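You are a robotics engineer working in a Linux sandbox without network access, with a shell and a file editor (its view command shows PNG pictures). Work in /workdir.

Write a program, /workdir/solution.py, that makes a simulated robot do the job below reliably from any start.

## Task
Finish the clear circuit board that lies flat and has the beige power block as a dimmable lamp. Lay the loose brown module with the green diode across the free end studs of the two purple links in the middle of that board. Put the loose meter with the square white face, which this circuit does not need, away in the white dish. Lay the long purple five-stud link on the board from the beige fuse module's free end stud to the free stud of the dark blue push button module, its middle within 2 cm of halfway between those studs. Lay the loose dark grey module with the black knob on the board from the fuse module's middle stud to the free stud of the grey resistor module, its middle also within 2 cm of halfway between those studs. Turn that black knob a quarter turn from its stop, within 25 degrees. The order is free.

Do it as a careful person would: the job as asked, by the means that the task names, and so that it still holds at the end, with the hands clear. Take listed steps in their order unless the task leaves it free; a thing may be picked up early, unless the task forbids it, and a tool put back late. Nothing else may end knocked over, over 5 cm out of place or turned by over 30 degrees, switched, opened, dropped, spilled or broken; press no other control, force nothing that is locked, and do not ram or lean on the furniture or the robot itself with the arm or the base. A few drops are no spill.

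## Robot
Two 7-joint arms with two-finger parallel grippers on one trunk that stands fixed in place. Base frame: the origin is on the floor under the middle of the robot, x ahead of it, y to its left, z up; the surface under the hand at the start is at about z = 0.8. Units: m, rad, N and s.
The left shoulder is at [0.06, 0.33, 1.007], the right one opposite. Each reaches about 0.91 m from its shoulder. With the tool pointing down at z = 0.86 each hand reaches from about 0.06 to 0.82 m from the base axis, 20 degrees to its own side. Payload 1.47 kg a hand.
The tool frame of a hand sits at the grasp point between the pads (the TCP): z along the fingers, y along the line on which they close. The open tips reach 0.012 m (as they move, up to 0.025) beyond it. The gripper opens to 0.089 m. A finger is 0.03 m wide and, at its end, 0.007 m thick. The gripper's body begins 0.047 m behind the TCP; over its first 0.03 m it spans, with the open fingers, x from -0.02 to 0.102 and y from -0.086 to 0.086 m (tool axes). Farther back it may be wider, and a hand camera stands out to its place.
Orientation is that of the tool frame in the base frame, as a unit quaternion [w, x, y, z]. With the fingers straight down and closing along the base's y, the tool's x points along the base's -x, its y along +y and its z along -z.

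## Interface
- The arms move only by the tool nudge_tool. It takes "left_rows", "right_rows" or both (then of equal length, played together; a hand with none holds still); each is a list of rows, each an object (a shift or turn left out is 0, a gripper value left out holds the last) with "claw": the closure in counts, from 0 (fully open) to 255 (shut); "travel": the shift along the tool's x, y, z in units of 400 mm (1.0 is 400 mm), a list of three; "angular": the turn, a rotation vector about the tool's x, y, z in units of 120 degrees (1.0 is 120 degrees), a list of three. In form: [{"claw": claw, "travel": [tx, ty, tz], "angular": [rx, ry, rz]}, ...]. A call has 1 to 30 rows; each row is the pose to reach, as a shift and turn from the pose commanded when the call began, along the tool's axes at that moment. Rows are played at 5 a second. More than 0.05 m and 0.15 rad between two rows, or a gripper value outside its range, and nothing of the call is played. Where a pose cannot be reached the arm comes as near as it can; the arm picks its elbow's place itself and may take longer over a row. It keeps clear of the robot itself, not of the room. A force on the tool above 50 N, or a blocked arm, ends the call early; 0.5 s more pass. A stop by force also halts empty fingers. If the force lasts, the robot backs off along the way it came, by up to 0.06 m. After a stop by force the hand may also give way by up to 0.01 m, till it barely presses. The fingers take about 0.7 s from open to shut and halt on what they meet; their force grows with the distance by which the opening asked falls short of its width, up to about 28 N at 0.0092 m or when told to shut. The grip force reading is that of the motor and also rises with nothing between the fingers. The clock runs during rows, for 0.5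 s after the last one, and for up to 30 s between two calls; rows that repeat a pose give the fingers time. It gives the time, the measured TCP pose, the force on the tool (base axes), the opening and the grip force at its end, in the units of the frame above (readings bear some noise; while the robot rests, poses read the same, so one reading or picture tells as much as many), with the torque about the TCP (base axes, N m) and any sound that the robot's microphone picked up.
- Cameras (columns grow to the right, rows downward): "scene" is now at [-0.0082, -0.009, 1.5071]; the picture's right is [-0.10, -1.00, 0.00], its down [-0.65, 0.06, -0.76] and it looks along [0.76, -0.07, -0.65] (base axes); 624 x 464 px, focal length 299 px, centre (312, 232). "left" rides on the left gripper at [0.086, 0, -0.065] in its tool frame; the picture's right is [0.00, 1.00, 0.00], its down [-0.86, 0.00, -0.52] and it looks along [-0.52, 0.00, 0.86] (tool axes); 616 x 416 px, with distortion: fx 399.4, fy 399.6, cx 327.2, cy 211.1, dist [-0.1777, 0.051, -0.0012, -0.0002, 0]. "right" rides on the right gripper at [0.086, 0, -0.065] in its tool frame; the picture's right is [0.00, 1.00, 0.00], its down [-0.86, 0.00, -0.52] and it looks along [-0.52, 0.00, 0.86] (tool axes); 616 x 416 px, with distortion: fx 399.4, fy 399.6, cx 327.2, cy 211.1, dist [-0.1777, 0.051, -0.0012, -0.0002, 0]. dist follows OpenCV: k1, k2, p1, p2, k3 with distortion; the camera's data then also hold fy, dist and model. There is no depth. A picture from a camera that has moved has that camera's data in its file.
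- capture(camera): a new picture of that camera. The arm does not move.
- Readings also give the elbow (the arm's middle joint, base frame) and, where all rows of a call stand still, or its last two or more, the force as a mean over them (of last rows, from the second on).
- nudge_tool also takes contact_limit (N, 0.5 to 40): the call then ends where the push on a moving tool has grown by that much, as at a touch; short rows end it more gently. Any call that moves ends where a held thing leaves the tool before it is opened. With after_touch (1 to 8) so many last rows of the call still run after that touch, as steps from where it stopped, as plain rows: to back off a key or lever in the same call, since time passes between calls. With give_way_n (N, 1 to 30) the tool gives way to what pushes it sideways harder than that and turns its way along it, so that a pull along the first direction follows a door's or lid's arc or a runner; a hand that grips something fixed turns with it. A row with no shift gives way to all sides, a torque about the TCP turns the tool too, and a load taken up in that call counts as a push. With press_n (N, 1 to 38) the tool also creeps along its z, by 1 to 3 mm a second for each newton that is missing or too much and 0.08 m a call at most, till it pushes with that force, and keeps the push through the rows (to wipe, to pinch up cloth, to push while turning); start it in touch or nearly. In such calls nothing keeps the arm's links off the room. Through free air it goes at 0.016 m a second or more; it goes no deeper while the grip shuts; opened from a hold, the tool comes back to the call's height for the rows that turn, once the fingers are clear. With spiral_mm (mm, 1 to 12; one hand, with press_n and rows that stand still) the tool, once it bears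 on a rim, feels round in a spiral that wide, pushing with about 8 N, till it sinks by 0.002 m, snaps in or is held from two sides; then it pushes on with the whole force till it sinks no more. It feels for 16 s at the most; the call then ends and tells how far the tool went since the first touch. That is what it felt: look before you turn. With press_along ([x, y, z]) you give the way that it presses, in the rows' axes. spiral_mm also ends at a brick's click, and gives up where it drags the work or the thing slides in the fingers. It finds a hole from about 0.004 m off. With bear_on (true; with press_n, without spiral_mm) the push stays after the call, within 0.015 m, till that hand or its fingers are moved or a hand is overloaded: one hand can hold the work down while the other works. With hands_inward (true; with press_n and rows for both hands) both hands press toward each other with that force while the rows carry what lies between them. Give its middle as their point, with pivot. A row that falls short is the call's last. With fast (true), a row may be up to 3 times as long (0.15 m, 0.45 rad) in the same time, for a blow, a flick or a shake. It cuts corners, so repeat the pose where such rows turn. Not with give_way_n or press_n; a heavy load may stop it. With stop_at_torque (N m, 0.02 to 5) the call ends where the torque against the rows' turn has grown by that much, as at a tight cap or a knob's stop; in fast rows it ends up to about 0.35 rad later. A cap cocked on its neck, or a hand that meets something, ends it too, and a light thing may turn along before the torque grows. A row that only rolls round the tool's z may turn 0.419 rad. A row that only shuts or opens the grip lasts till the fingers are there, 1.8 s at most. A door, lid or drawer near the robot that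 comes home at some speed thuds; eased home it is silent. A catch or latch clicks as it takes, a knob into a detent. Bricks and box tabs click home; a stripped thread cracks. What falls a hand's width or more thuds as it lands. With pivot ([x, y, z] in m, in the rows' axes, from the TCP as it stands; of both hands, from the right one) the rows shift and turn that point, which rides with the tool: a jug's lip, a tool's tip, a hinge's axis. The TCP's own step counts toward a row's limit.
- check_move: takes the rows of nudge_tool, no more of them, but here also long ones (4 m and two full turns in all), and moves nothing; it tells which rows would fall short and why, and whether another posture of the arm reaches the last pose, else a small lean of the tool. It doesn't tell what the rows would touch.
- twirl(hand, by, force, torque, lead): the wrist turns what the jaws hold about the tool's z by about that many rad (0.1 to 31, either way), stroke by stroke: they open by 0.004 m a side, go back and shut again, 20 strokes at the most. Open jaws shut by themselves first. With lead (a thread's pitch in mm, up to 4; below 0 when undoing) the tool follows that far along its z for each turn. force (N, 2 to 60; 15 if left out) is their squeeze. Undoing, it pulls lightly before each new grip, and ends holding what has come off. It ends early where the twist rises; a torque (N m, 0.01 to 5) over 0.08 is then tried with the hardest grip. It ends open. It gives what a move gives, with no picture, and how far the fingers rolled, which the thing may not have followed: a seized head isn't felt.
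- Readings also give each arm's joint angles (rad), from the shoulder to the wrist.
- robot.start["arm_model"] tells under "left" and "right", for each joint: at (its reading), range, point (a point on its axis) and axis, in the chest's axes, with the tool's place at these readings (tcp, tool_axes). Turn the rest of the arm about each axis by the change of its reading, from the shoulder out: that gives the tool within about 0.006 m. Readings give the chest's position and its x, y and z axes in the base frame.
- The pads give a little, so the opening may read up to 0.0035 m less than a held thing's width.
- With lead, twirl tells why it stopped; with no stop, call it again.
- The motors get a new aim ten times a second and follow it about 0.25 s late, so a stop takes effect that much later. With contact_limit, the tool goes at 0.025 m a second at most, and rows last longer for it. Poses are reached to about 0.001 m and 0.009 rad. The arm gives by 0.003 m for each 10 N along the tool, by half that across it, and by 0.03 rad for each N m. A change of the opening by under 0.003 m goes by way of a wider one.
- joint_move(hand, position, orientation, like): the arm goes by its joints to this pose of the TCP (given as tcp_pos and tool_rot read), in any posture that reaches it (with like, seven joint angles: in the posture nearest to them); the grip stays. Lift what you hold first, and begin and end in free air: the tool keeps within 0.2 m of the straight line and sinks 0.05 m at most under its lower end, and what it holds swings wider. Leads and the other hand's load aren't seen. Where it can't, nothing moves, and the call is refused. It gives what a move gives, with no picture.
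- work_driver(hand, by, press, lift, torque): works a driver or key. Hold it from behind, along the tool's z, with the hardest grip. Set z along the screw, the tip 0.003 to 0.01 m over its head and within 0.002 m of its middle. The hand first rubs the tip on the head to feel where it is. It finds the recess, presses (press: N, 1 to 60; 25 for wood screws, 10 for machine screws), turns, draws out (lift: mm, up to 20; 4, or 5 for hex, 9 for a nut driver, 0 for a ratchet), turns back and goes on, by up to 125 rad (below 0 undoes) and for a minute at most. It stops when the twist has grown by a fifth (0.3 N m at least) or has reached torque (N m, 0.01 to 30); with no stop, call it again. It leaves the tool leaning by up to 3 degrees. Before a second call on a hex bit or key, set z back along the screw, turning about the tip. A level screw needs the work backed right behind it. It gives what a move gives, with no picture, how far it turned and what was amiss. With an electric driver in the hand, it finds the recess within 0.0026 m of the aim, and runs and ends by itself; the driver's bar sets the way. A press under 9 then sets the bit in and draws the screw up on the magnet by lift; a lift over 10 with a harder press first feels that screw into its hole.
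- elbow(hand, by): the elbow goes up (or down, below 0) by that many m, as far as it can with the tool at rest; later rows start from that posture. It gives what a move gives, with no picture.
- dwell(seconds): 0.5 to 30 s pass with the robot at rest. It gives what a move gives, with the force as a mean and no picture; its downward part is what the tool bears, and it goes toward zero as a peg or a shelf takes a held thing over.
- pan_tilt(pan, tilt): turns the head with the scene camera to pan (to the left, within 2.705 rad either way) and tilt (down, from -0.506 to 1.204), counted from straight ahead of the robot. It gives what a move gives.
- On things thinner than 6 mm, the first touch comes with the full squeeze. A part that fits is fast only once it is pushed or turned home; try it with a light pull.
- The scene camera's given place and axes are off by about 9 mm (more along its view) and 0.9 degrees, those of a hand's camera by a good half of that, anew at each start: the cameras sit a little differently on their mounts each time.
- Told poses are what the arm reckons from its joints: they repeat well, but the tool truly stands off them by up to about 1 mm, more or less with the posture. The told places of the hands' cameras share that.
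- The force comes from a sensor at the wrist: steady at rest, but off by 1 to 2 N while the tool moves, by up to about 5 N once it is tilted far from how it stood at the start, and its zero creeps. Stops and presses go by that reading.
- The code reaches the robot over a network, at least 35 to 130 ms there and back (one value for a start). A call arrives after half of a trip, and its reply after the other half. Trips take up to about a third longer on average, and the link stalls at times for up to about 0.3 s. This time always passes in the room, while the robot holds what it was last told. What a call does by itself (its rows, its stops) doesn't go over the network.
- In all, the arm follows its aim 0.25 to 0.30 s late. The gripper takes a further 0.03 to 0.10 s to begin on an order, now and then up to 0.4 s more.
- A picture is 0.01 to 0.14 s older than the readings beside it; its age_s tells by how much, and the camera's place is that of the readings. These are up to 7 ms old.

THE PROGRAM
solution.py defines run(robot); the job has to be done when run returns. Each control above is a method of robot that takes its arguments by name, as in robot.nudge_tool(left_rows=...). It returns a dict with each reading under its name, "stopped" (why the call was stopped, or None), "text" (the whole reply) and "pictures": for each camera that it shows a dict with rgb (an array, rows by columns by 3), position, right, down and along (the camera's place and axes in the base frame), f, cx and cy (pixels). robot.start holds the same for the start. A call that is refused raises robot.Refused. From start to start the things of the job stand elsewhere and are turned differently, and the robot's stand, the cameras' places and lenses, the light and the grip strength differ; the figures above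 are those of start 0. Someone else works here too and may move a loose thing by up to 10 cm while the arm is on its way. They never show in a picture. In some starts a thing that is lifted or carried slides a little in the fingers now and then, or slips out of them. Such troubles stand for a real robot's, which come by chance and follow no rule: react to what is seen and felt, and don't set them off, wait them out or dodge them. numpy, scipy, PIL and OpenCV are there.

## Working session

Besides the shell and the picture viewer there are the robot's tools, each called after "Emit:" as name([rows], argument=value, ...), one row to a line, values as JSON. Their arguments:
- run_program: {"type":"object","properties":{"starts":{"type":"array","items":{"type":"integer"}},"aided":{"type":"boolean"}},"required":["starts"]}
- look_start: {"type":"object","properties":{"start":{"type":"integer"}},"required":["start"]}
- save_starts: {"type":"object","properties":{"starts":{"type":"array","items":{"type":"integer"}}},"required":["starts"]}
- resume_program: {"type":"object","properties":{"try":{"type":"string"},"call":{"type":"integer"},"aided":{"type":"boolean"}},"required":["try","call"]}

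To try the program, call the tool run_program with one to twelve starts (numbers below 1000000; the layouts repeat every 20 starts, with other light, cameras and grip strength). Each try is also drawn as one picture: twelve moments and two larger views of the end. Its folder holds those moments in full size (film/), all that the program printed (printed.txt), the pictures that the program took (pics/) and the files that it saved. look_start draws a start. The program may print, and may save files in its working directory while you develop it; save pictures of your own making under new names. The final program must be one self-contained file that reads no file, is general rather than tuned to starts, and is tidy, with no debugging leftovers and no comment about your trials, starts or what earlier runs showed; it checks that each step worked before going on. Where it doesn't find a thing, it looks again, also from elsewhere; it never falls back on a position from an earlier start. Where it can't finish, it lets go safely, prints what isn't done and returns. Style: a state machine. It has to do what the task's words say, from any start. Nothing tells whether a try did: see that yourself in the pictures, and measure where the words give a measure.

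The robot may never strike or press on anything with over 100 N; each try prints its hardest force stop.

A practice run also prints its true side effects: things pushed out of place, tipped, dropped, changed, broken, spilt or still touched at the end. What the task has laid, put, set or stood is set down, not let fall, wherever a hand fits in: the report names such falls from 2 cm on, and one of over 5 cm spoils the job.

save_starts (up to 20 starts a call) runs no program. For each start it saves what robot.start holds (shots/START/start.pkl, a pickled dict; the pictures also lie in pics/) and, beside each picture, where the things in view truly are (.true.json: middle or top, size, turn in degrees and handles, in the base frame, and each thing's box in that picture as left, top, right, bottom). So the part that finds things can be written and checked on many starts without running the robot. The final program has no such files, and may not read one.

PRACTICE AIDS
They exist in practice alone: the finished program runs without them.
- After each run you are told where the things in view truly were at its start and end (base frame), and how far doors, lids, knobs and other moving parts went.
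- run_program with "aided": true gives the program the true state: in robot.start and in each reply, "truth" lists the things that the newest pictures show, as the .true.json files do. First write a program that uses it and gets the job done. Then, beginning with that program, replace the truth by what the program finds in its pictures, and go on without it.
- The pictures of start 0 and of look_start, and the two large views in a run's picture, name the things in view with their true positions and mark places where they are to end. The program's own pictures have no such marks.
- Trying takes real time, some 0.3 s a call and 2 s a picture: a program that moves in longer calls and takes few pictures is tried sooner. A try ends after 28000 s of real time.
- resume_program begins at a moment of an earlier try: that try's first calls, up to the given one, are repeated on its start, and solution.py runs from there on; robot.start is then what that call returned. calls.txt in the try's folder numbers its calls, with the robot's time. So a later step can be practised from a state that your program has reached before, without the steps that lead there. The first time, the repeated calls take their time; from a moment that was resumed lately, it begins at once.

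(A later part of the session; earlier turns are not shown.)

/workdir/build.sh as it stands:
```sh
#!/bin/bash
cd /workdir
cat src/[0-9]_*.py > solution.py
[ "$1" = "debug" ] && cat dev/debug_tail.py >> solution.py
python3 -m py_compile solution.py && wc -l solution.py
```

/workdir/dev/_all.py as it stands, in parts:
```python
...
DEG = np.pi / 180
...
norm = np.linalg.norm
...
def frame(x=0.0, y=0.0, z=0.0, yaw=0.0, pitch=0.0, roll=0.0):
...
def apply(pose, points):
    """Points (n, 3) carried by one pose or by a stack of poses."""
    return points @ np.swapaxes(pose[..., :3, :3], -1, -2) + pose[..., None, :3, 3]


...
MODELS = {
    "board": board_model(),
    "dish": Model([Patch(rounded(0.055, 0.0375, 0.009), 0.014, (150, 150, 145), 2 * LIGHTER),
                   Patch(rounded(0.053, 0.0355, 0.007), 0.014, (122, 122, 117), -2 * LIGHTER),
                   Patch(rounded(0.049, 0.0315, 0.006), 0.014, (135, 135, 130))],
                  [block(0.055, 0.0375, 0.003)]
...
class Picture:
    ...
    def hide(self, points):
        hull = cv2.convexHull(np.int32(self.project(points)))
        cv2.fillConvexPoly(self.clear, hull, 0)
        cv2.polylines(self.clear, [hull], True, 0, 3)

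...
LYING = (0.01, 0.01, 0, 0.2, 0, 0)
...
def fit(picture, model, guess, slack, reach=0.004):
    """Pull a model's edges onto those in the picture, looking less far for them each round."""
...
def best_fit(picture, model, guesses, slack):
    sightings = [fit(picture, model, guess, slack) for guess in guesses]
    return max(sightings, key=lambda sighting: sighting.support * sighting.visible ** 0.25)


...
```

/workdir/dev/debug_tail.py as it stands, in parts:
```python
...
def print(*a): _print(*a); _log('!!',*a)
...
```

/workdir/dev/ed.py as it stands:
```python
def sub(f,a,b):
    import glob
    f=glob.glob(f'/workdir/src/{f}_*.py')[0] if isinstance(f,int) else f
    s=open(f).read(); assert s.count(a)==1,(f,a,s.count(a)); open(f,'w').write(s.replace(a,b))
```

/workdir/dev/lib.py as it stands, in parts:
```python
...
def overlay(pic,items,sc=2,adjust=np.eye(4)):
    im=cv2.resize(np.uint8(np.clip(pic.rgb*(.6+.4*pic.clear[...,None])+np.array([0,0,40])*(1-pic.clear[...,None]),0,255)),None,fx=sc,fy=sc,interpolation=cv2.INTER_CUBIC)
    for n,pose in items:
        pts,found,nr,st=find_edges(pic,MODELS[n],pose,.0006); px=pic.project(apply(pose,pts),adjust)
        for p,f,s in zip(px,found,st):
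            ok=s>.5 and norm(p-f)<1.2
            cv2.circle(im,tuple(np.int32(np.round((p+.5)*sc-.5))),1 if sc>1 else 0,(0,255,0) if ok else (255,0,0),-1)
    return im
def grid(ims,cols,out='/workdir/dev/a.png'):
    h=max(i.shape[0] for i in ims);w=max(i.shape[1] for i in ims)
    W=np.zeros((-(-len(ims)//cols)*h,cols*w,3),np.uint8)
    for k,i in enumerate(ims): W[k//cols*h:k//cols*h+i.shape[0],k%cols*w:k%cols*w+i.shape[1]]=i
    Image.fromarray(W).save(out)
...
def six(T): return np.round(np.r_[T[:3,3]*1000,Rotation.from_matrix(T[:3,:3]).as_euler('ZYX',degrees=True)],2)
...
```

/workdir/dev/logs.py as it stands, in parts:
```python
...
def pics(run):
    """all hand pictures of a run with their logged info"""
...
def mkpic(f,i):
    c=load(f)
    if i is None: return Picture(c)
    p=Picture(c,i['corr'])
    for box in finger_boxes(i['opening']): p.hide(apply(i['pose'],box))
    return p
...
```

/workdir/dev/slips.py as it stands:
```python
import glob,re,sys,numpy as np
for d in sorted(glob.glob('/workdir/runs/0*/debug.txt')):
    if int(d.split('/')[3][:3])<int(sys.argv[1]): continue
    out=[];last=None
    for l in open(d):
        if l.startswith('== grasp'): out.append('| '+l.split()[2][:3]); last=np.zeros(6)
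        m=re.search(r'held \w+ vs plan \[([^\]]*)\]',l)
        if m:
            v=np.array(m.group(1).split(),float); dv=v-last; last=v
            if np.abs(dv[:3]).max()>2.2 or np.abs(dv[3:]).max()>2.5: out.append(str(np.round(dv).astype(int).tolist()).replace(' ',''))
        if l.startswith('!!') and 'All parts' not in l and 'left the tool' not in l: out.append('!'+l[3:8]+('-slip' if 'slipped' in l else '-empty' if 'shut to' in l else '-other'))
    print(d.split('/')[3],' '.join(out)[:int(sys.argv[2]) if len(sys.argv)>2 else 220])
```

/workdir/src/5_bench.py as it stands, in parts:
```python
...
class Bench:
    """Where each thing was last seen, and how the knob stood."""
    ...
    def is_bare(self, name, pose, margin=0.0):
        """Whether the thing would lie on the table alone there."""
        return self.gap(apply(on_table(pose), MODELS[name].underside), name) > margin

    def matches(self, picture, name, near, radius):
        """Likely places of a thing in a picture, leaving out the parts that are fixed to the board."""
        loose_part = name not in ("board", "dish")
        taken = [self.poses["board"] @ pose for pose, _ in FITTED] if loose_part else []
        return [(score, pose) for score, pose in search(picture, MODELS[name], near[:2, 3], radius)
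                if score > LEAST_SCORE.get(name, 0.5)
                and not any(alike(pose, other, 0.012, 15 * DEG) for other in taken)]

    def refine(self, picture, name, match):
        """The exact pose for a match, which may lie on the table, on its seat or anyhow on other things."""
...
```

Emit:
run_program(starts=[42,43,45,47,48,49,50,52,53,55,56,57])

```text
start 42: the program ran to its end; ended at 320 s after 210 calls; force stops 0; side effects: none; picture: runs/027_start42/film.png
truly, at the start (base frame, m): green diode module middle [0.562, 0.118, 0.805], turned -114.0 degrees; middle diode gap top [0.606, -0.051, 0.818], turned -90.0 degrees; meter module middle [0.692, -0.204, 0.809], turned -90.0 degrees; weighing dish top [0.301, -0.134, 0.802], turned -115.0 degrees; five-stud link middle [0.63, -0.226, 0.805], turned -90.0 degrees; flat circuit board middle [0.648, -0.051, 0.804], turned -90.0 degrees; speed control module middle [0.42, -0.11, 0.806], turned 0.0 degrees; speed knob middle [0.42, -0.11, 0.821], turned to 0.0 degrees (shut 0.0, open 180.0); weighing dish middle [0.301, -0.134, 0.807], turned -115.0 degrees; fuse module middle [0.522, -0.079, 0.809], turned -90.0 degrees; power plug middle [0.556, 0.03, 0.839], turned -90.0 degrees; slide switch middle [0.522, -0.02, 0.825], slid to 0.0 (shut 0.0, open 0.006); slide switch module middle [0.522, -0.023, 0.816], turned -90.0 degrees; clear spacer middle [0.578, -0.051, 0.809], turned -90.0 degrees; resistor module middle [0.607, -0.079, 0.81], turned 180.0 degrees; power block middle [0.55, 0.019, 0.817], turned -90.0 degrees
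truly, at the end (base frame, m): green diode module middle [0.606, -0.051, 0.826], turned 0.0 degrees; middle diode gap top [0.606, -0.051, 0.818], turned -90.0 degrees; meter module middle [0.301, -0.135, 0.813], turned 65.0 degrees; weighing dish top [0.301, -0.134, 0.802], turned -115.0 degrees; five-stud link middle [0.579, -0.107, 0.818], turned -180.0 degrees; flat circuit board middle [0.648, -0.051, 0.804], turned -90.0 degrees; speed control module middle [0.551, -0.079, 0.819], turned -1.0 degrees; speed knob middle [0.551, -0.079, 0.834], turned to 87.7 degrees (shut 0.0, open 180.0); weighing dish middle [0.301, -0.134, 0.807], turned -115.0 degrees
truly, parts that move: speed knob turns from 0 (shut) to 180 (open) degrees: 0 at the start, 0 to 87.7 on the way, 87.7 at the end; slide switch slides from 0 (shut) to 6 (open) mm: 0 at the start, 0 to 0 on the way, 0 at the end; push button slides from 0 (shut) to 2 (open) mm: -0 at the start, -0 to -0 on the way, -0 at the end; supply switch turns from -12 (shut) to 12 (open) degrees: -12 at the start, -12 to -12 on the way, -12 at the end; meter needle turns from 0 (shut) to 95 (open) degrees: 0 at the start, 0 to 0 on the way, 0 at the end
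All parts are in place and the knob is set.

start 43: the program ran to its end; ended at 299 s after 201 calls; force stops 0; side effects: none; picture: runs/027_start43/film.png
truly, at the start (base frame, m): green diode module middle [0.613, 0.164, 0.805], turned 4.0 degrees; middle diode gap top [0.656, -0.051, 0.818], turned -90.0 degrees; meter module middle [0.742, -0.204, 0.809], turned -90.0 degrees; weighing dish top [0.359, -0.166, 0.802], turned -94.0 degrees; five-stud link middle [0.672, -0.24, 0.805], turned -90.0 degrees; flat circuit board middle [0.698, -0.051, 0.804], turned -90.0 degrees; speed control module middle [0.47, -0.11, 0.806], turned 0.0 degrees; speed knob middle [0.47, -0.11, 0.821], turned to 0.0 degrees (shut 0.0, open 180.0); weighing dish middle [0.359, -0.166, 0.807], turned -94.0 degrees; fuse module middle [0.572, -0.079, 0.809], turned -90.0 degrees; slide switch middle [0.572, -0.02, 0.825], slid to 0.0 (shut 0.0, open 0.006); slide switch module middle [0.572, -0.023, 0.816], turned -90.0 degrees; clear spacer middle [0.628, -0.051, 0.809], turned -90.0 degrees; resistor module middle [0.656, -0.079, 0.81], turned 180.0 degrees; three-stud link middle [0.628, -0.023, 0.816], turned -90.0 degrees; power plug middle [0.607, 0.03, 0.839], turned -90.0 degrees
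truly, at the end (base frame, m): green diode module middle [0.658, -0.05, 0.826], turned 0.0 degrees; middle diode gap top [0.656, -0.051, 0.818], turned -90.0 degrees; meter module middle [0.359, -0.167, 0.813], turned -95.0 degrees; weighing dish top [0.359, -0.166, 0.802], turned -94.0 degrees; five-stud link middle [0.629, -0.107, 0.818], turned -180.0 degrees; flat circuit board middle [0.698, -0.051, 0.804], turned -90.0 degrees; speed control module middle [0.601, -0.079, 0.819], turned 0.0 degrees; speed knob middle [0.601, -0.079, 0.834], turned to 88.7 degrees (shut 0.0, open 180.0); weighing dish middle [0.359, -0.166, 0.807], turned -94.0 degrees
truly, parts that move: speed knob turns from 0 (shut) to 180 (open) degrees: 0 at the start, 0 to 88.8 on the way, 88.7 at the end; slide switch slides from 0 (shut) to 6 (open) mm: 0 at the start, 0 to 0 on the way, 0 at the end; supply switch turns from -12 (shut) to 12 (open) degrees: -12 at the start, -12 to -12 on the way, -12 at the end; push button slides from 0 (shut) to 2 (open) mm: -0 at the start, -0 to -0 on the way, -0 at the end; meter needle turns from 0 (shut) to 95 (open) degrees: 0 at the start, 0 to 0 on the way, 0 at the end
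All parts are in place and the knob is set.

start 45: the program ran to its end; ended at 307 s after 211 calls; force stops 0; side effects: none; picture: runs/027_start45/film.png
truly, at the start (base frame, m): green diode module middle [0.563, 0.169, 0.805], turned 31.0 degrees; middle diode gap top [0.606, -0.001, 0.818], turned -90.0 degrees; meter module middle [0.692, -0.154, 0.809], turned -90.0 degrees; weighing dish top [0.42, -0.36, 0.802], turned 34.0 degrees; five-stud link middle [0.614, -0.203, 0.805], turned -90.0 degrees; flat circuit board middle [0.648, -0.001, 0.804], turned -90.0 degrees; speed control module middle [0.42, -0.06, 0.806], turned 0.0 degrees; speed knob middle [0.42, -0.06, 0.821], turned to 0.0 degrees (shut 0.0, open 180.0); power plug middle [0.557, 0.08, 0.839], turned -90.0 degrees; slide switch middle [0.523, 0.03, 0.825], slid to 0.0 (shut 0.0, open 0.006); slide switch module middle [0.523, 0.027, 0.816], turned -90.0 degrees; power block middle [0.551, 0.069, 0.817], turned -90.0 degrees; weighing dish middle [0.42, -0.36, 0.807], turned 34.0 degrees; fuse module middle [0.522, -0.029, 0.809], turned -90.0 degrees; three-stud link middle [0.579, 0.027, 0.816], turned -90.0 degrees; clear spacer middle [0.578, -0.001, 0.809], turned -90.0 degrees
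truly, at the end (base frame, m): green diode module middle [0.607, -0.001, 0.826], turned 0.0 degrees; middle diode gap top [0.606, -0.001, 0.818], turned -90.0 degrees; meter module middle [0.42, -0.36, 0.813], turned -146.0 degrees; weighing dish top [0.42, -0.36, 0.802], turned 34.0 degrees; five-stud link middle [0.578, -0.057, 0.818], turned 179.0 degrees; flat circuit board middle [0.648, -0.001, 0.804], turned -90.0 degrees; speed control module middle [0.551, -0.03, 0.819], turned 1.0 degrees; speed knob middle [0.551, -0.03, 0.834], turned to 89.7 degrees (shut 0.0, open 180.0); weighing dish middle [0.42, -0.36, 0.807], turned 34.0 degrees
truly, parts that move: speed knob turns from 0 (shut) to 180 (open) degrees: 0 at the start, 0 to 89.7 on the way, 89.7 at the end; slide switch slides from 0 (shut) to 6 (open) mm: 0 at the start, 0 to 0 on the way, 0 at the end; push button slides from 0 (shut) to 2 (open) mm: -0 at the start, -0 to -0 on the way, -0 at the end; meter needle turns from 0 (shut) to 95 (open) degrees: 0 at the start, 0 to 0.1 on the way, 0 at the end
All parts are in place and the knob is set.

start 47: the program ran to its end; ended at 371 s after 241 calls; force stops 0; side effects: none; picture: runs/027_start47/film.png
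truly, at the start (base frame, m): green diode module middle [0.698, 0.066, 0.805], turned 92.0 degrees; middle diode gap top [0.756, -0.101, 0.818], turned -90.0 degrees; meter module middle [0.842, -0.254, 0.809], turned -90.0 degrees; weighing dish top [0.538, -0.296, 0.802], turned 164.0 degrees; five-stud link middle [0.78, -0.32, 0.805], turned -90.0 degrees; flat circuit board middle [0.798, -0.101, 0.804], turned -90.0 degrees; speed control module middle [0.57, -0.16, 0.806], turned 0.0 degrees; speed knob middle [0.57, -0.16, 0.821], turned to 0.0 degrees (shut 0.0, open 180.0); weighing dish middle [0.538, -0.296, 0.807], turned 164.0 degrees; reed switch module middle [0.701, 0.672, 0.817], turned -90.0 degrees; fuse module middle [0.672, -0.129, 0.809], turned -90.0 degrees; slide switch middle [0.672, -0.07, 0.825], slid to 0.0 (shut 0.0, open 0.006); three-stud link middle [0.757, 0.672, 0.816], turned -90.0 degrees; battery block middle [0.729, 0.714, 0.816], turned -90.0 degrees; slide switch module middle [0.672, -0.073, 0.816], turned -90.0 degrees
truly, at the end (base frame, m): green diode module middle [0.756, -0.101, 0.826], turned 0.0 degrees; middle diode gap top [0.756, -0.101, 0.818], turned -90.0 degrees; meter module middle [0.539, -0.296, 0.813], turned 163.0 degrees; weighing dish top [0.538, -0.296, 0.802], turned 164.0 degrees; five-stud link middle [0.728, -0.157, 0.818], turned 0.0 degrees; flat circuit board middle [0.798, -0.101, 0.804], turned -90.0 degrees; speed control module middle [0.7, -0.129, 0.819], turned -180.0 degrees; speed knob middle [0.7, -0.129, 0.834], turned to 88.7 degrees (shut 0.0, open 180.0)
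truly, parts that move: speed knob turns from 0 (shut) to 180 (open) degrees: 0 at the start, 0 to 88.7 on the way, 88.7 at the end; slide switch slides from 0 (shut) to 6 (open) mm: 0 at the start, 0 to 0 on the way, 0 at the end; supply switch turns from -12 (shut) to 12 (open) degrees: -12 at the start, -12 to -12 on the way, -12 at the end; push button slides from 0 (shut) to 2 (open) mm: -0 at the start, -0 to -0 on the way, -0 at the end; meter needle turns from 0 (shut) to 95 (open) degrees: 0 at the start, 0 to 0.1 on the way, 0 at the end
All parts are in place and the knob is set.

start 48: the program ran to its end; ended at 308 s after 201 calls; force stops 0; side effects: none; picture: runs/027_start48/film.png
truly, at the start (base frame, m): green diode module middle [0.564, 0.167, 0.805], turned 91.0 degrees; middle diode gap top [0.606, -0.051, 0.818], turned -90.0 degrees; meter module middle [0.692, -0.204, 0.809], turned -90.0 degrees; weighing dish top [0.354, -0.264, 0.802], turned -85.0 degrees; five-stud link middle [0.63, -0.27, 0.805], turned -90.0 degrees; flat circuit board middle [0.648, -0.051, 0.804], turned -90.0 degrees; speed control module middle [0.42, -0.11, 0.806], turned 0.0 degrees; speed knob middle [0.42, -0.11, 0.821], turned to 0.0 degrees (shut 0.0, open 180.0); weighing dish middle [0.354, -0.264, 0.807], turned -85.0 degrees; fuse module middle [0.522, -0.079, 0.809], turned -90.0 degrees; power plug middle [0.557, 0.03, 0.839], turned -90.0 degrees; slide switch middle [0.522, -0.02, 0.825], slid to 0.0 (shut 0.0, open 0.006); slide switch module middle [0.522, -0.023, 0.816], turned -90.0 degrees; clear spacer middle [0.578, -0.051, 0.809], turned -90.0 degrees; resistor module middle [0.606, -0.079, 0.81], turned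 180.0 degrees; power block middle [0.551, 0.019, 0.817], turned -90.0 degrees
truly, at the end (base frame, m): green diode module middle [0.606, -0.051, 0.826], turned 0.0 degrees; middle diode gap top [0.606, -0.051, 0.818], turned -90.0 degrees; meter module middle [0.354, -0.263, 0.813], turned 96.0 degrees; weighing dish top [0.354, -0.264, 0.802], turned -85.0 degrees; five-stud link middle [0.579, -0.107, 0.818], turned 180.0 degrees; flat circuit board middle [0.648, -0.051, 0.804], turned -90.0 degrees; speed control module middle [0.55, -0.079, 0.819], turned -180.0 degrees; speed knob middle [0.55, -0.078, 0.834], turned to 89.2 degrees (shut 0.0, open 180.0); weighing dish middle [0.354, -0.264, 0.807], turned -85.0 degrees
truly, parts that move: speed knob turns from 0 (shut) to 180 (open) degrees: 0 at the start, 0 to 89.2 on the way, 89.2 at the end; slide switch slides from 0 (shut) to 6 (open) mm: 0 at the start, 0 to 0 on the way, 0 at the end; push button slides from 0 (shut) to 2 (open) mm: -0 at the start, -0 to -0 on the way, -0 at the end; meter needle turns from 0 (shut) to 95 (open) degrees: 0 at the start, 0 to 0.1 on the way, 0 at the end
All parts are in place and the knob is set.

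start 49: the program ran to its end; ended at 339 s after 238 calls; force stops 0; side effects: none; picture: runs/027_start49/film.png
truly, at the start (base frame, m): green diode module middle [0.6, 0.2, 0.805], turned 0.0 degrees; middle diode gap top [0.656, -0.001, 0.818], turned -90.0 degrees; meter module middle [0.742, -0.154, 0.809], turned -90.0 degrees; weighing dish top [0.474, -0.275, 0.802], turned 60.0 degrees; five-stud link middle [0.661, -0.179, 0.805], turned -90.0 degrees; flat circuit board middle [0.698, -0.001, 0.804], turned -90.0 degrees; speed control module middle [0.47, -0.06, 0.806], turned 0.0 degrees; speed knob middle [0.47, -0.06, 0.821], turned to 0.0 degrees (shut 0.0, open 180.0); weighing dish middle [0.474, -0.275, 0.807], turned 60.0 degrees; fuse module middle [0.572, -0.029, 0.809], turned -90.0 degrees; reed switch module middle [0.601, 0.772, 0.817], turned -90.0 degrees; slide switch middle [0.573, 0.03, 0.825], slid to 0.0 (shut 0.0, open 0.006); slide switch module middle [0.573, 0.027, 0.816], turned -90.0 degrees; three-stud link middle [0.657, 0.772, 0.816], turned -90.0 degrees
truly, at the end (base frame, m): green diode module middle [0.657, -0.001, 0.826], turned 0.0 degrees; middle diode gap top [0.657, -0.001, 0.818], turned -90.0 degrees; meter module middle [0.474, -0.274, 0.813], turned 60.0 degrees; weighing dish top [0.474, -0.275, 0.802], turned 60.0 degrees; five-stud link middle [0.629, -0.057, 0.818], turned 180.0 degrees; flat circuit board middle [0.699, -0.001, 0.804], turned -90.0 degrees; speed control module middle [0.6, -0.029, 0.819], turned 0.0 degrees; speed knob middle [0.6, -0.028, 0.834], turned to 89.1 degrees (shut 0.0, open 180.0); weighing dish middle [0.474, -0.275, 0.807], turned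 60.0 degrees
truly, parts that move: speed knob turns from 0 (shut) to 180 (open) degrees: 0 at the start, 0 to 89.1 on the way, 89.1 at the end; slide switch slides from 0 (shut) to 6 (open) mm: 0 at the start, 0 to 0 on the way, 0 at the end; push button slides from 0 (shut) to 2 (open) mm: -0 at the start, -0 to -0 on the way, -0 at the end; meter needle turns from 0 (shut) to 95 (open) degrees: 0 at the start, 0 to 0.1 on the way, 0 at the end
ALIGN: the dish is not under the hand
All parts are in place and the knob is set.

start 50: the program ran to its end; ended at 313 s after 202 calls; force stops 0; side effects: none; picture: runs/027_start50/film.png
truly, at the start (base frame, m): green diode module middle [0.533, 0.139, 0.805], turned -147.0 degrees; middle diode gap top [0.606, -0.051, 0.818], turned -90.0 degrees; meter module middle [0.692, -0.204, 0.809], turned -90.0 degrees; weighing dish top [0.303, -0.184, 0.802], turned 13.0 degrees; five-stud link middle [0.612, -0.283, 0.805], turned -90.0 degrees; flat circuit board middle [0.648, -0.051, 0.804], turned -90.0 degrees; speed control module middle [0.42, -0.11, 0.806], turned 0.0 degrees; speed knob middle [0.42, -0.11, 0.821], turned to 0.0 degrees (shut 0.0, open 180.0); power plug middle [0.556, 0.03, 0.839], turned -90.0 degrees; slide switch middle [0.522, -0.02, 0.825], slid to 0.0 (shut 0.0, open 0.006); slide switch module middle [0.522, -0.023, 0.816], turned -90.0 degrees; power block middle [0.55, 0.019, 0.817], turned -90.0 degrees; fuse module middle [0.522, -0.079, 0.809], turned -90.0 degrees; three-stud link middle [0.578, -0.023, 0.816], turned -90.0 degrees; clear spacer middle [0.578, -0.051, 0.809], turned -90.0 degrees; two-stud link middle [0.592, -0.023, 0.809], turned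 0.0 degrees
truly, at the end (base frame, m): green diode module middle [0.607, -0.051, 0.826], turned 0.0 degrees; middle diode gap top [0.607, -0.051, 0.818], turned -90.0 degrees; meter module middle [0.303, -0.184, 0.813], turned 13.0 degrees; weighing dish top [0.303, -0.184, 0.802], turned 13.0 degrees; five-stud link middle [0.579, -0.107, 0.818], turned -180.0 degrees; flat circuit board middle [0.649, -0.051, 0.804], turned -90.0 degrees; speed control module middle [0.55, -0.079, 0.819], turned 180.0 degrees; speed knob middle [0.55, -0.081, 0.834], turned to 88.9 degrees (shut 0.0, open 180.0); weighing dish middle [0.303, -0.184, 0.807], turned 13.0 degrees
truly, parts that move: speed knob turns from 0 (shut) to 180 (open) degrees: 0 at the start, 0 to 88.9 on the way, 88.9 at the end; slide switch slides from 0 (shut) to 6 (open) mm: 0 at the start, 0 to 0 on the way, 0 at the end; push button slides from 0 (shut) to 2 (open) mm: -0 at the start, -0 to -0 on the way, -0 at the end; meter needle turns from 0 (shut) to 95 (open) degrees: 0 at the start, 0 to 0.1 on the way, 0 at the end; supply switch turns from -12 (shut) to 12 (open) degrees: -12 at the start, -12 to -12 on the way, -12 at the end
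All parts are in place and the knob is set.

start 52: the program ran to its end; ended at 287 s after 196 calls; force stops 0; side effects: none; picture: runs/027_start52/film.png
truly, at the start (base frame, m): green diode module middle [0.591, 0.084, 0.805], turned -59.0 degrees; middle diode gap top [0.656, -0.101, 0.818], turned -90.0 degrees; meter module middle [0.742, -0.254, 0.809], turned -90.0 degrees; weighing dish top [0.462, -0.409, 0.802], turned 88.0 degrees; five-stud link middle [0.675, -0.29, 0.805], turned -90.0 degrees; flat circuit board middle [0.698, -0.101, 0.804], turned -90.0 degrees; speed control module middle [0.47, -0.16, 0.806], turned 0.0 degrees; speed knob middle [0.47, -0.16, 0.821], turned to 0.0 degrees (shut 0.0, open 180.0); reed switch module middle [0.601, 0.672, 0.817], turned -90.0 degrees; three-stud link middle [0.657, 0.672, 0.816], turned -90.0 degrees; battery block middle [0.629, 0.714, 0.816], turned -90.0 degrees; three-stud link middle [0.629, 0.756, 0.816], turned 0.0 degrees; fan middle [0.685, 0.756, 0.84], turned to -0.0 degrees (shut 0.0, open 360.0); weighing dish middle [0.462, -0.409, 0.807], turned 88.0 degrees
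truly, at the end (base frame, m): green diode module middle [0.657, -0.101, 0.826], turned 0.0 degrees; middle diode gap top [0.657, -0.101, 0.818], turned -90.0 degrees; meter module middle [0.463, -0.408, 0.813], turned -92.0 degrees; weighing dish top [0.462, -0.409, 0.802], turned 88.0 degrees; five-stud link middle [0.63, -0.157, 0.818], turned 180.0 degrees; flat circuit board middle [0.699, -0.101, 0.804], turned -90.0 degrees; speed control module middle [0.601, -0.129, 0.819], turned 0.0 degrees; speed knob middle [0.601, -0.13, 0.834], turned to 89.4 degrees (shut 0.0, open 180.0)
truly, parts that move: speed knob turns from 0 (shut) to 180 (open) degrees: 0 at the start, 0 to 89.5 on the way, 89.4 at the end; fan turns from 0 (shut) to 360 (open) degrees: -0 at the start, -0 to -0 on the way, -0 at the end; slide switch slides from 0 (shut) to 6 (open) mm: 0 at the start, 0 to 0 on the way, 0 at the end; push button slides from 0 (shut) to 2 (open) mm: -0 at the start, -0 to -0 on the way, -0 at the end; meter needle turns from 0 (shut) to 95 (open) degrees: 0 at the start, 0 to 0 on the way, 0 at the end
All parts are in place and the knob is set.

start 53: the program ran to its end; ended at 307 s after 201 calls; force stops 0; side effects: none; picture: runs/027_start53/film.png
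truly, at the start (base frame, m): green diode module middle [0.52, 0.142, 0.805], turned 94.0 degrees; middle diode gap top [0.556, -0.051, 0.818], turned -90.0 degrees; meter module middle [0.642, -0.204, 0.809], turned -90.0 degrees; weighing dish top [0.296, -0.238, 0.802], turned -127.0 degrees; five-stud link middle [0.562, -0.234, 0.805], turned -90.0 degrees; flat circuit board middle [0.598, -0.051, 0.804], turned -90.0 degrees; speed control module middle [0.37, -0.11, 0.806], turned 0.0 degrees; speed knob middle [0.37, -0.11, 0.821], turned to 0.0 degrees (shut 0.0, open 180.0); power plug middle [0.507, 0.03, 0.839], turned -90.0 degrees; slide switch middle [0.472, -0.02, 0.825], slid to 0.0 (shut 0.0, open 0.006); weighing dish middle [0.296, -0.238, 0.807], turned -127.0 degrees; slide switch module middle [0.472, -0.023, 0.816], turned -90.0 degrees; power block middle [0.501, 0.019, 0.817], turned -90.0 degrees; three-stud link middle [0.528, -0.023, 0.816], turned -90.0 degrees; fuse module middle [0.472, -0.079, 0.809], turned -90.0 degrees; two-stud link middle [0.542, -0.023, 0.809], turned 0.0 degrees
truly, at the end (base frame, m): green diode module middle [0.557, -0.051, 0.826], turned 0.0 degrees; middle diode gap top [0.557, -0.051, 0.818], turned -90.0 degrees; meter module middle [0.296, -0.237, 0.813], turned -127.0 degrees; weighing dish top [0.296, -0.238, 0.802], turned -127.0 degrees; five-stud link middle [0.53, -0.107, 0.818], turned -180.0 degrees; flat circuit board middle [0.599, -0.051, 0.804], turned -90.0 degrees; speed control module middle [0.501, -0.079, 0.819], turned 0.0 degrees; speed knob middle [0.501, -0.078, 0.834], turned to 88.3 degrees (shut 0.0, open 180.0); weighing dish middle [0.296, -0.238, 0.807], turned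 -127.0 degrees
truly, parts that move: speed knob turns from 0 (shut) to 180 (open) degrees: 0 at the start, 0 to 88.4 on the way, 88.3 at the end; slide switch slides from 0 (shut) to 6 (open) mm: 0 at the start, 0 to 0 on the way, 0 at the end; push button slides from 0 (shut) to 2 (open) mm: -0 at the start, -0 to -0 on the way, -0 at the end; meter needle turns from 0 (shut) to 95 (open) degrees: 0 at the start, 0 to 0 on the way, 0 at the end
All parts are in place and the knob is set.

start 55: the program ran to its end; ended at 307 s after 212 calls; force stops 0; side effects: none; picture: runs/027_start55/film.png
truly, at the start (base frame, m): green diode module middle [0.646, 0.217, 0.805], turned 95.0 degrees; middle diode gap top [0.707, 0.049, 0.818], turned -90.0 degrees; meter module middle [0.792, -0.104, 0.809], turned -90.0 degrees; weighing dish top [0.521, -0.323, 0.802], turned -25.0 degrees; five-stud link middle [0.719, -0.178, 0.805], turned -90.0 degrees; flat circuit board middle [0.749, 0.049, 0.804], turned -90.0 degrees; speed control module middle [0.52, -0.01, 0.806], turned 0.0 degrees; speed knob middle [0.52, -0.01, 0.821], turned to 0.0 degrees (shut 0.0, open 180.0); reed switch module middle [0.651, 0.822, 0.817], turned -90.0 degrees; three-stud link middle [0.707, 0.822, 0.816], turned -90.0 degrees; battery block middle [0.679, 0.864, 0.816], turned -90.0 degrees; weighing dish middle [0.521, -0.323, 0.807], turned -25.0 degrees; three-stud link middle [0.679, 0.906, 0.816], turned 0.0 degrees; fan motor module middle [0.735, 0.906, 0.819], turned 180.0 degrees; fan switch middle [0.651, 0.993, 0.825], slid to 0.0 (shut 0.0, open 0.006)
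truly, at the end (base frame, m): green diode module middle [0.707, 0.049, 0.826], turned 0.0 degrees; middle diode gap top [0.707, 0.049, 0.818], turned -90.0 degrees; meter module middle [0.521, -0.323, 0.813], turned 155.0 degrees; weighing dish top [0.521, -0.323, 0.802], turned -25.0 degrees; five-stud link middle [0.678, -0.007, 0.818], turned 0.0 degrees; flat circuit board middle [0.749, 0.049, 0.804], turned -90.0 degrees; speed control module middle [0.651, 0.021, 0.819], turned 0.0 degrees; speed knob middle [0.651, 0.019, 0.834], turned to 87.5 degrees (shut 0.0, open 180.0)
truly, parts that move: speed knob turns from 0 (shut) to 180 (open) degrees: 0 at the start, 0 to 87.6 on the way, 87.5 at the end; fan switch slides from 0 (shut) to 6 (open) mm: 0 at the start, 0 to 0 on the way, 0 at the end; slide switch slides from 0 (shut) to 6 (open) mm: 0 at the start, 0 to 0 on the way, 0 at the end; supply switch turns from -12 (shut) to 12 (open) degrees: -12 at the start, -12 to -12 on the way, -12 at the end; push button slides from 0 (shut) to 2 (open) mm: -0 at the start, -0 to -0 on the way, -0 at the end; meter needle turns from 0 (shut) to 95 (open) degrees: 0 at the start, 0 to 0.2 on the way, 0 at the end
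All parts are in place and the knob is set.

start 56: the program ran to its end; ended at 318 s after 214 calls; force stops 0; side effects: none; picture: runs/027_start56/film.png
truly, at the start (base frame, m): green diode module middle [0.567, 0.184, 0.805], turned 176.0 degrees; middle diode gap top [0.606, -0.001, 0.818], turned -90.0 degrees; meter module middle [0.692, -0.154, 0.809], turned -90.0 degrees; weighing dish top [0.313, -0.068, 0.802], turned -85.0 degrees; five-stud link middle [0.63, -0.22, 0.805], turned -90.0 degrees; flat circuit board middle [0.648, -0.001, 0.804], turned -90.0 degrees; speed control module middle [0.42, -0.06, 0.806], turned 0.0 degrees; speed knob middle [0.42, -0.06, 0.821], turned to 0.0 degrees (shut 0.0, open 180.0); weighing dish middle [0.313, -0.068, 0.807], turned -85.0 degrees; power plug middle [0.557, 0.08, 0.839], turned -90.0 degrees; slide switch middle [0.523, 0.03, 0.825], slid to 0.0 (shut 0.0, open 0.006); slide switch module middle [0.523, 0.027, 0.816], turned -90.0 degrees; power block middle [0.551, 0.069, 0.817], turned -90.0 degrees; fuse module middle [0.522, -0.029, 0.809], turned -90.0 degrees; three-stud link middle [0.579, 0.027, 0.816], turned -90.0 degrees; two-stud link middle [0.593, 0.027, 0.809], turned 0.0 degrees
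truly, at the end (base frame, m): green diode module middle [0.606, -0.001, 0.826], turned 0.0 degrees; middle diode gap top [0.606, -0.001, 0.818], turned -90.0 degrees; meter module middle [0.313, -0.067, 0.813], turned -84.0 degrees; weighing dish top [0.313, -0.068, 0.802], turned -85.0 degrees; five-stud link middle [0.579, -0.057, 0.818], turned 180.0 degrees; flat circuit board middle [0.648, -0.001, 0.804], turned -90.0 degrees; speed control module middle [0.55, -0.029, 0.819], turned 0.0 degrees; meter needle middle [0.308, -0.062, 0.821], turned to 0.0 degrees (shut 0.0, open 95.0); weighing dish middle [0.313, -0.068, 0.807], turned -85.0 degrees
truly, parts that move: speed knob turns from 0 (shut) to 180 (open) degrees: 0 at the start, 0 to 90.5 on the way, 90.5 at the end; slide switch slides from 0 (shut) to 6 (open) mm: 0 at the start, 0 to 0 on the way, 0 at the end; push button slides from 0 (shut) to 2 (open) mm: -0 at the start, -0 to -0 on the way, -0 at the end; meter needle turns from 0 (shut) to 95 (open) degrees: 0 at the start, 0 to 0 on the way, 0 at the end
All parts are in place and the knob is set.

start 57: the program ran to its end; ended at 287 s after 194 calls; force stops 0; side effects: none; picture: runs/027_start57/film.png
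truly, at the start (base frame, m): green diode module middle [0.544, 0.19, 0.805], turned 114.0 degrees; middle diode gap top [0.606, -0.001, 0.818], turned -90.0 degrees; meter module middle [0.692, -0.154, 0.809], turned -90.0 degrees; weighing dish top [0.479, -0.18, 0.802], turned 178.0 degrees; five-stud link middle [0.629, -0.185, 0.805], turned -90.0 degrees; flat circuit board middle [0.648, -0.001, 0.804], turned -90.0 degrees; speed control module middle [0.42, -0.06, 0.806], turned 0.0 degrees; speed knob middle [0.42, -0.06, 0.821], turned to 0.0 degrees (shut 0.0, open 180.0); slide switch middle [0.523, 0.03, 0.825], slid to 0.0 (shut 0.0, open 0.006); power plug middle [0.557, 0.08, 0.839], turned -90.0 degrees; slide switch module middle [0.523, 0.027, 0.816], turned -90.0 degrees; weighing dish middle [0.479, -0.18, 0.807], turned 178.0 degrees; power block middle [0.551, 0.069, 0.817], turned -90.0 degrees; fuse module middle [0.522, -0.029, 0.809], turned -90.0 degrees; three-stud link middle [0.579, 0.027, 0.816], turned -90.0 degrees; clear spacer middle [0.578, -0.001, 0.809], turned -90.0 degrees
truly, at the end (base frame, m): green diode module middle [0.607, -0.001, 0.826], turned 0.0 degrees; middle diode gap top [0.606, -0.001, 0.818], turned -90.0 degrees; meter module middle [0.48, -0.18, 0.813], turned 178.0 degrees; weighing dish top [0.479, -0.18, 0.802], turned 178.0 degrees; five-stud link middle [0.579, -0.057, 0.818], turned 180.0 degrees; flat circuit board middle [0.648, -0.001, 0.804], turned -90.0 degrees; speed control module middle [0.551, -0.029, 0.819], turned -1.0 degrees; speed knob middle [0.551, -0.029, 0.834], turned to 89.2 degrees (shut 0.0, open 180.0); meter needle middle [0.485, -0.175, 0.821], turned to 0.0 degrees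 (shut 0.0, open 95.0); weighing dish middle [0.479, -0.18, 0.807], turned 178.0 degrees
truly, parts that move: speed knob turns from 0 (shut) to 180 (open) degrees: 0 at the start, 0 to 89.2 on the way, 89.2 at the end; slide switch slides from 0 (shut) to 6 (open) mm: 0 at the start, 0 to 0 on the way, 0 at the end; push button slides from 0 (shut) to 2 (open) mm: -0 at the start, -0 to -0 on the way, -0 at the end; meter needle turns from 0 (shut) to 95 (open) degrees: 0 at the start, 0 to 0.1 on the way, 0 at the end
All parts are in place and the knob is set.
```

```bash
cd /workdir/dev && grep -h "follow dish" ../runs/02[67]*/debug.txt | awk '{print $6}' | sort -n | tr '\n' ' '; echo; grep -h "matches dish" ../runs/02[67]*/debug.txt | cut -c22-90 | sort | head -20; python3 - <<'E'
from logs import *
ims=[]
for n,f,i in pics('27_49'):
    if i and i['state']=='align' and i['load']=='meter' and norm((i['pose']@i['grip'])[:2,3]-i['poses']['dish'][:2,3])<.02 or i and i['part']=='dish' and not ims:
        p=mkpic(f,i)
        if i['load']: p.hide(apply(i['pose']@i['grip'],MODELS['meter'].corners))
        s=fit(p,MODELS['dish'],frame(.474,-.275,.8,60*DEG),LYING); print(n,s.support,s.visible,six(s.pose))
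        ims.append(overlay(p,[('dish',s.pose)],1))
grid(ims,2)
E
```

```text
0.32 0.49 0.51 0.51 0.54 0.55 0.59 0.59 0.60 0.61 0.63 0.63 0.65 0.65 0.65 0.67 0.67 0.69 0.71 0.71 0.72 0.73 0.75 0.75 0.76 0.77 0.77 0.77 0.78 0.78 0.78 0.78 0.79 0.80 0.80 0.80 0.81 0.83 0.83 0.83 0.84 0.89 
[(0.75, 0.469, -0.438, 0)]
[(0.77, 0.462, -0.406, 90)]
[(0.77, 0.542, -0.293, 165)]
[(0.78, 0.32, -0.065, 95)]
[(0.78, 0.357, -0.264, 95)]
[(0.78, 0.477, -0.276, 60)]
[(0.79, 0.304, -0.134, 65)]
[(0.79, 0.339, -0.261, 95)]
[(0.79, 0.38, -0.224, 145)]
[(0.79, 0.501, -0.31, 140)]
[(0.8, 0.317, -0.068, 95)]
[(0.8, 0.36, -0.166, 85)]
[(0.8, 0.482, -0.181, 0)]
[(0.8, 0.525, -0.322, 155)]
[(0.81, 0.3, -0.238, 55)]
[(0.81, 0.353, -0.16, 90)]
[(0.81, 0.416, -0.305, 175)]
[(0.81, 0.418, -0.327, 10)]
[(0.81, 0.433, -0.461, 80), (0.68, 0.436, -0.446, 80)]
[(0.81, 0.477, -0.276, 60)]
42 0.8472907352113758 1.0 [ 473.14 -275.07  800.     60.02    0.      0.  ]
137 0.7692704837146477 0.7370689655172413 [ 473.17 -275.61  800.     60.03    0.      0.  ]
170 0.8419948062404699 0.6422413793103449 [ 473.26 -275.23  800.     59.99    0.      0.  ]
172 0.7743267950944518 0.6206896551724138 [ 473.2  -275.35  800.     60.26    0.      0.  ]
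```

View /workdir/dev/a.png

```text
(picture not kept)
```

```bash
cd /workdir/dev && grep -n "dish" ../runs/027_start49/debug.txt | sed 's/  */ /g' | cut -c1-130; grep -h "refine dish" ../runs/02[67]*/debug.txt | sed 's/.*sup//' | awk '{print $1}' | sort -n | tr '\n' ' '
```

```text
12:== find dish call 36 t=62.6 cpu=22
13: matches dish [(0.85, 0.467, -0.264, 60)]
14: matches dish [(0.78, 0.477, -0.276, 60)]
15: refine dish [ 477. -277.3 800. 60.1 0. 0. ] sup 0.49 vis 1.00
16: [42] locate dish True [ 477. -277.3 800. 60.1 0. 0. ] home 
127: matches dish []
128: [137] locate dish False
129: [137] follow dish False sup 0.32 [ 477. -277.3 800. 60.1 0. 0. ] 
130:!! ALIGN: the dish is not under the hand
143:== find dish call 150 t=230.2 cpu=51
144: matches dish [(0.81, 0.477, -0.276, 60)]
145: refine dish [ 473.6 -275.4 800. 60. 0. 0. ] sup 0.87 vis 1.00
146: [154] locate dish True [ 473.6 -275.4 800. 60. 0. 0. ] home 
159: [170] follow dish True sup 0.83 [ 473.3 -275.2 800. 60. 0. 0. ] 
161: [172] follow dish True sup 0.77 [ 473.2 -275.3 800. 60.2 0. 0. ] 
0.49 0.49 0.58 0.75 0.78 0.84 0.87 0.88 0.90 0.90 0.90 0.91 0.91 0.92 0.94 0.94 0.94 0.94 0.95 0.95 0.96 0.98 1.00 
```

```bash
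cd /workdir/dev && python3 - <<'E'
from ed import sub
sub(5,'''        lying = fit(picture, model, match, LYING)
        if name in ("board", "dish") or self.is_bare(name, lying.pose):
''','''        lying = best_fit(picture, model, [match @ nudge for nudge in NUDGES], LYING)
        if name in ("board", "dish") or self.is_bare(name, lying.pose):
''')
sub(5,'''QUARTER_TURN = np.pi / 2
''','''NUDGES = [frame(x, y) for x, y in itertools.product((0, -0.003, 0.003), repeat=2)]    # off shadows' edges
QUARTER_TURN = np.pi / 2
''')
E
python3 slips.py 26 150; cat > dishfit.py <<'E'
from logs import *
import os
out=[]
for d in sorted(glob.glob('/workdir/runs/0*')):
    run=d.split('/')[-1]; k=int(run[:3])
    if k not in (15,16,17,26,27): continue
    for n,f,i in pics(f"{k}_{run.split('start')[1]}"):
        if i and i['state']=='find' and i['part']=='dish':
            p=mkpic(f,i); b=Bench(); b.poses=dict(i['poses'])
            c=p.camera; near=frame(*(c[:3,3]+c[:3,2]*(0.81-c[2,3])/c[2,2]))
            ms=b.matches(p,'dish',near,.08)
            if not ms: print(run,n,'none'); continue
            t0=time.time(); s=b.refine(p,'dish',ms[0][1]); out.append((round(s.support,2),round(fit(p,MODELS['dish'],ms[0][1],LYING).support,2)))
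print(np.array(sorted(out)).T,time.time()-t0)
E
python3 dishfit.py
```

```text
026_start40 | dim | lin | met | dio
026_start41 | dim | lin | met | dio
026_start44 | dim | lin | met | dio
026_start46 | dim | lin | met | dio
026_start51 | dim | lin | met !CARRY-slip | met | dio
026_start54 | dim | lin | met | dio
026_start58 | dim | lin | met | dio
026_start59 | dim | lin | met !ALIGN-other | met | dio
027_start42 | dim [4,0,1,0,-1,1] | lin | met | dio
027_start43 | dim | lin | met | dio
027_start45 | dim | lin | met | dio
027_start47 | dim | lin | met | dio
027_start48 | dim | lin | met | dio
027_start49 | dim | lin | met !ALIGN-other | met | dio
027_start50 | dim | lin | met | dio
027_start52 | dim | lin | met | dio
027_start53 | dim | lin | met | dio
027_start55 | dim [-1,0,1,0,3,1] | lin | met | dio
027_start56 | dim | lin | met | dio
027_start57 | dim | lin | met | dio
[[0.64 0.75 0.78 0.78 0.84 0.84 0.85 0.85 0.86 0.87 0.87 0.88 0.88 0.88 0.89 0.9  0.9  0.9  0.9  0.9  0.91 0.91 0.91 0.92 0.92 0.93 0.93 0.94 0.94 0.94 0.94 0.94 0.95 0.95 0.96 0.97 0.98 1.  ]
 [0.61 0.75 0.78 0.78 0.84 0.84 0.48 0.85 0.86 0.87 0.87 0.88 0.88 0.88 0.88 0.9  0.9  0.9  0.9  0.9  0.5  0.91 0.91 0.92 0.92 0.93 0.93 0.67 0.94 0.94 0.94 0.94 0.95 0.95 0.96 0.49 0.98 1.  ]] 0.11618685722351074
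```

```bash
cd /workdir/dev && python3 slips.py 15 130 | head -16; cd .. && ./build.sh debug; python3 -c "
import random; random.seed(5); print([random.randrange(1000,999999) for _ in range(12)])"
```

```text
015_start4 !TURN_-empty | dim | lin | met | dio
015_start7 | dim | lin | met | dio
016_start10 | dim [-1,0,-4,0,3,-1] | lin !GRASP-slip | lin | met [1,0,-2,0,-3,0] | dio
016_start2 | dim | lin [0,0,-2,0,-3,0] | met | dio
016_start3 | dim | lin | met [0,0,-5,0,0,0] | dio
016_start5 !TURN_-empty | dim | lin !GRASP-slip | lin | met [-1,0,-2,0,4,0] | dio
016_start8 | dim | lin | met | dio
016_start9 | dim | lin | met | dio
017_start12 | dim | lin | met [-1,0,-2,1,-2,-1] | dio
017_start13 | dim | lin !GRASP-slip | lin !GRASP-slip | lin !CARRY-slip | lin [0,0,-2,-1,4,1] | met [-2,0,-2,0,1,1] | dio
017_start15 | dim | lin | met [0,0,-2,0,0,0] | dio !CARRY-slip | dio
017_start16 | dim | lin !GRASP-slip | lin | met [-2,0,-1,0,0,0] | dio
017_start17 | dim | lin | met | dio
017_start19 | dim !CARRY-slip !PLAN:-other !PLAN:-other !PLAN:-other !PLAN:-other !PLAN:-other !PLAN:-other !PLAN:-other | lin | met | dio !No
017_start24 | dim | lin !CARRY-other | lin | met | dio
017_start27 | dim | lin !GRASP-empty | lin | met | dio
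1515 solution.py
[654159, 268853, 778820, 376951, 834820, 724985, 989230, 883388, 776839, 684704, 968127, 556787]
```

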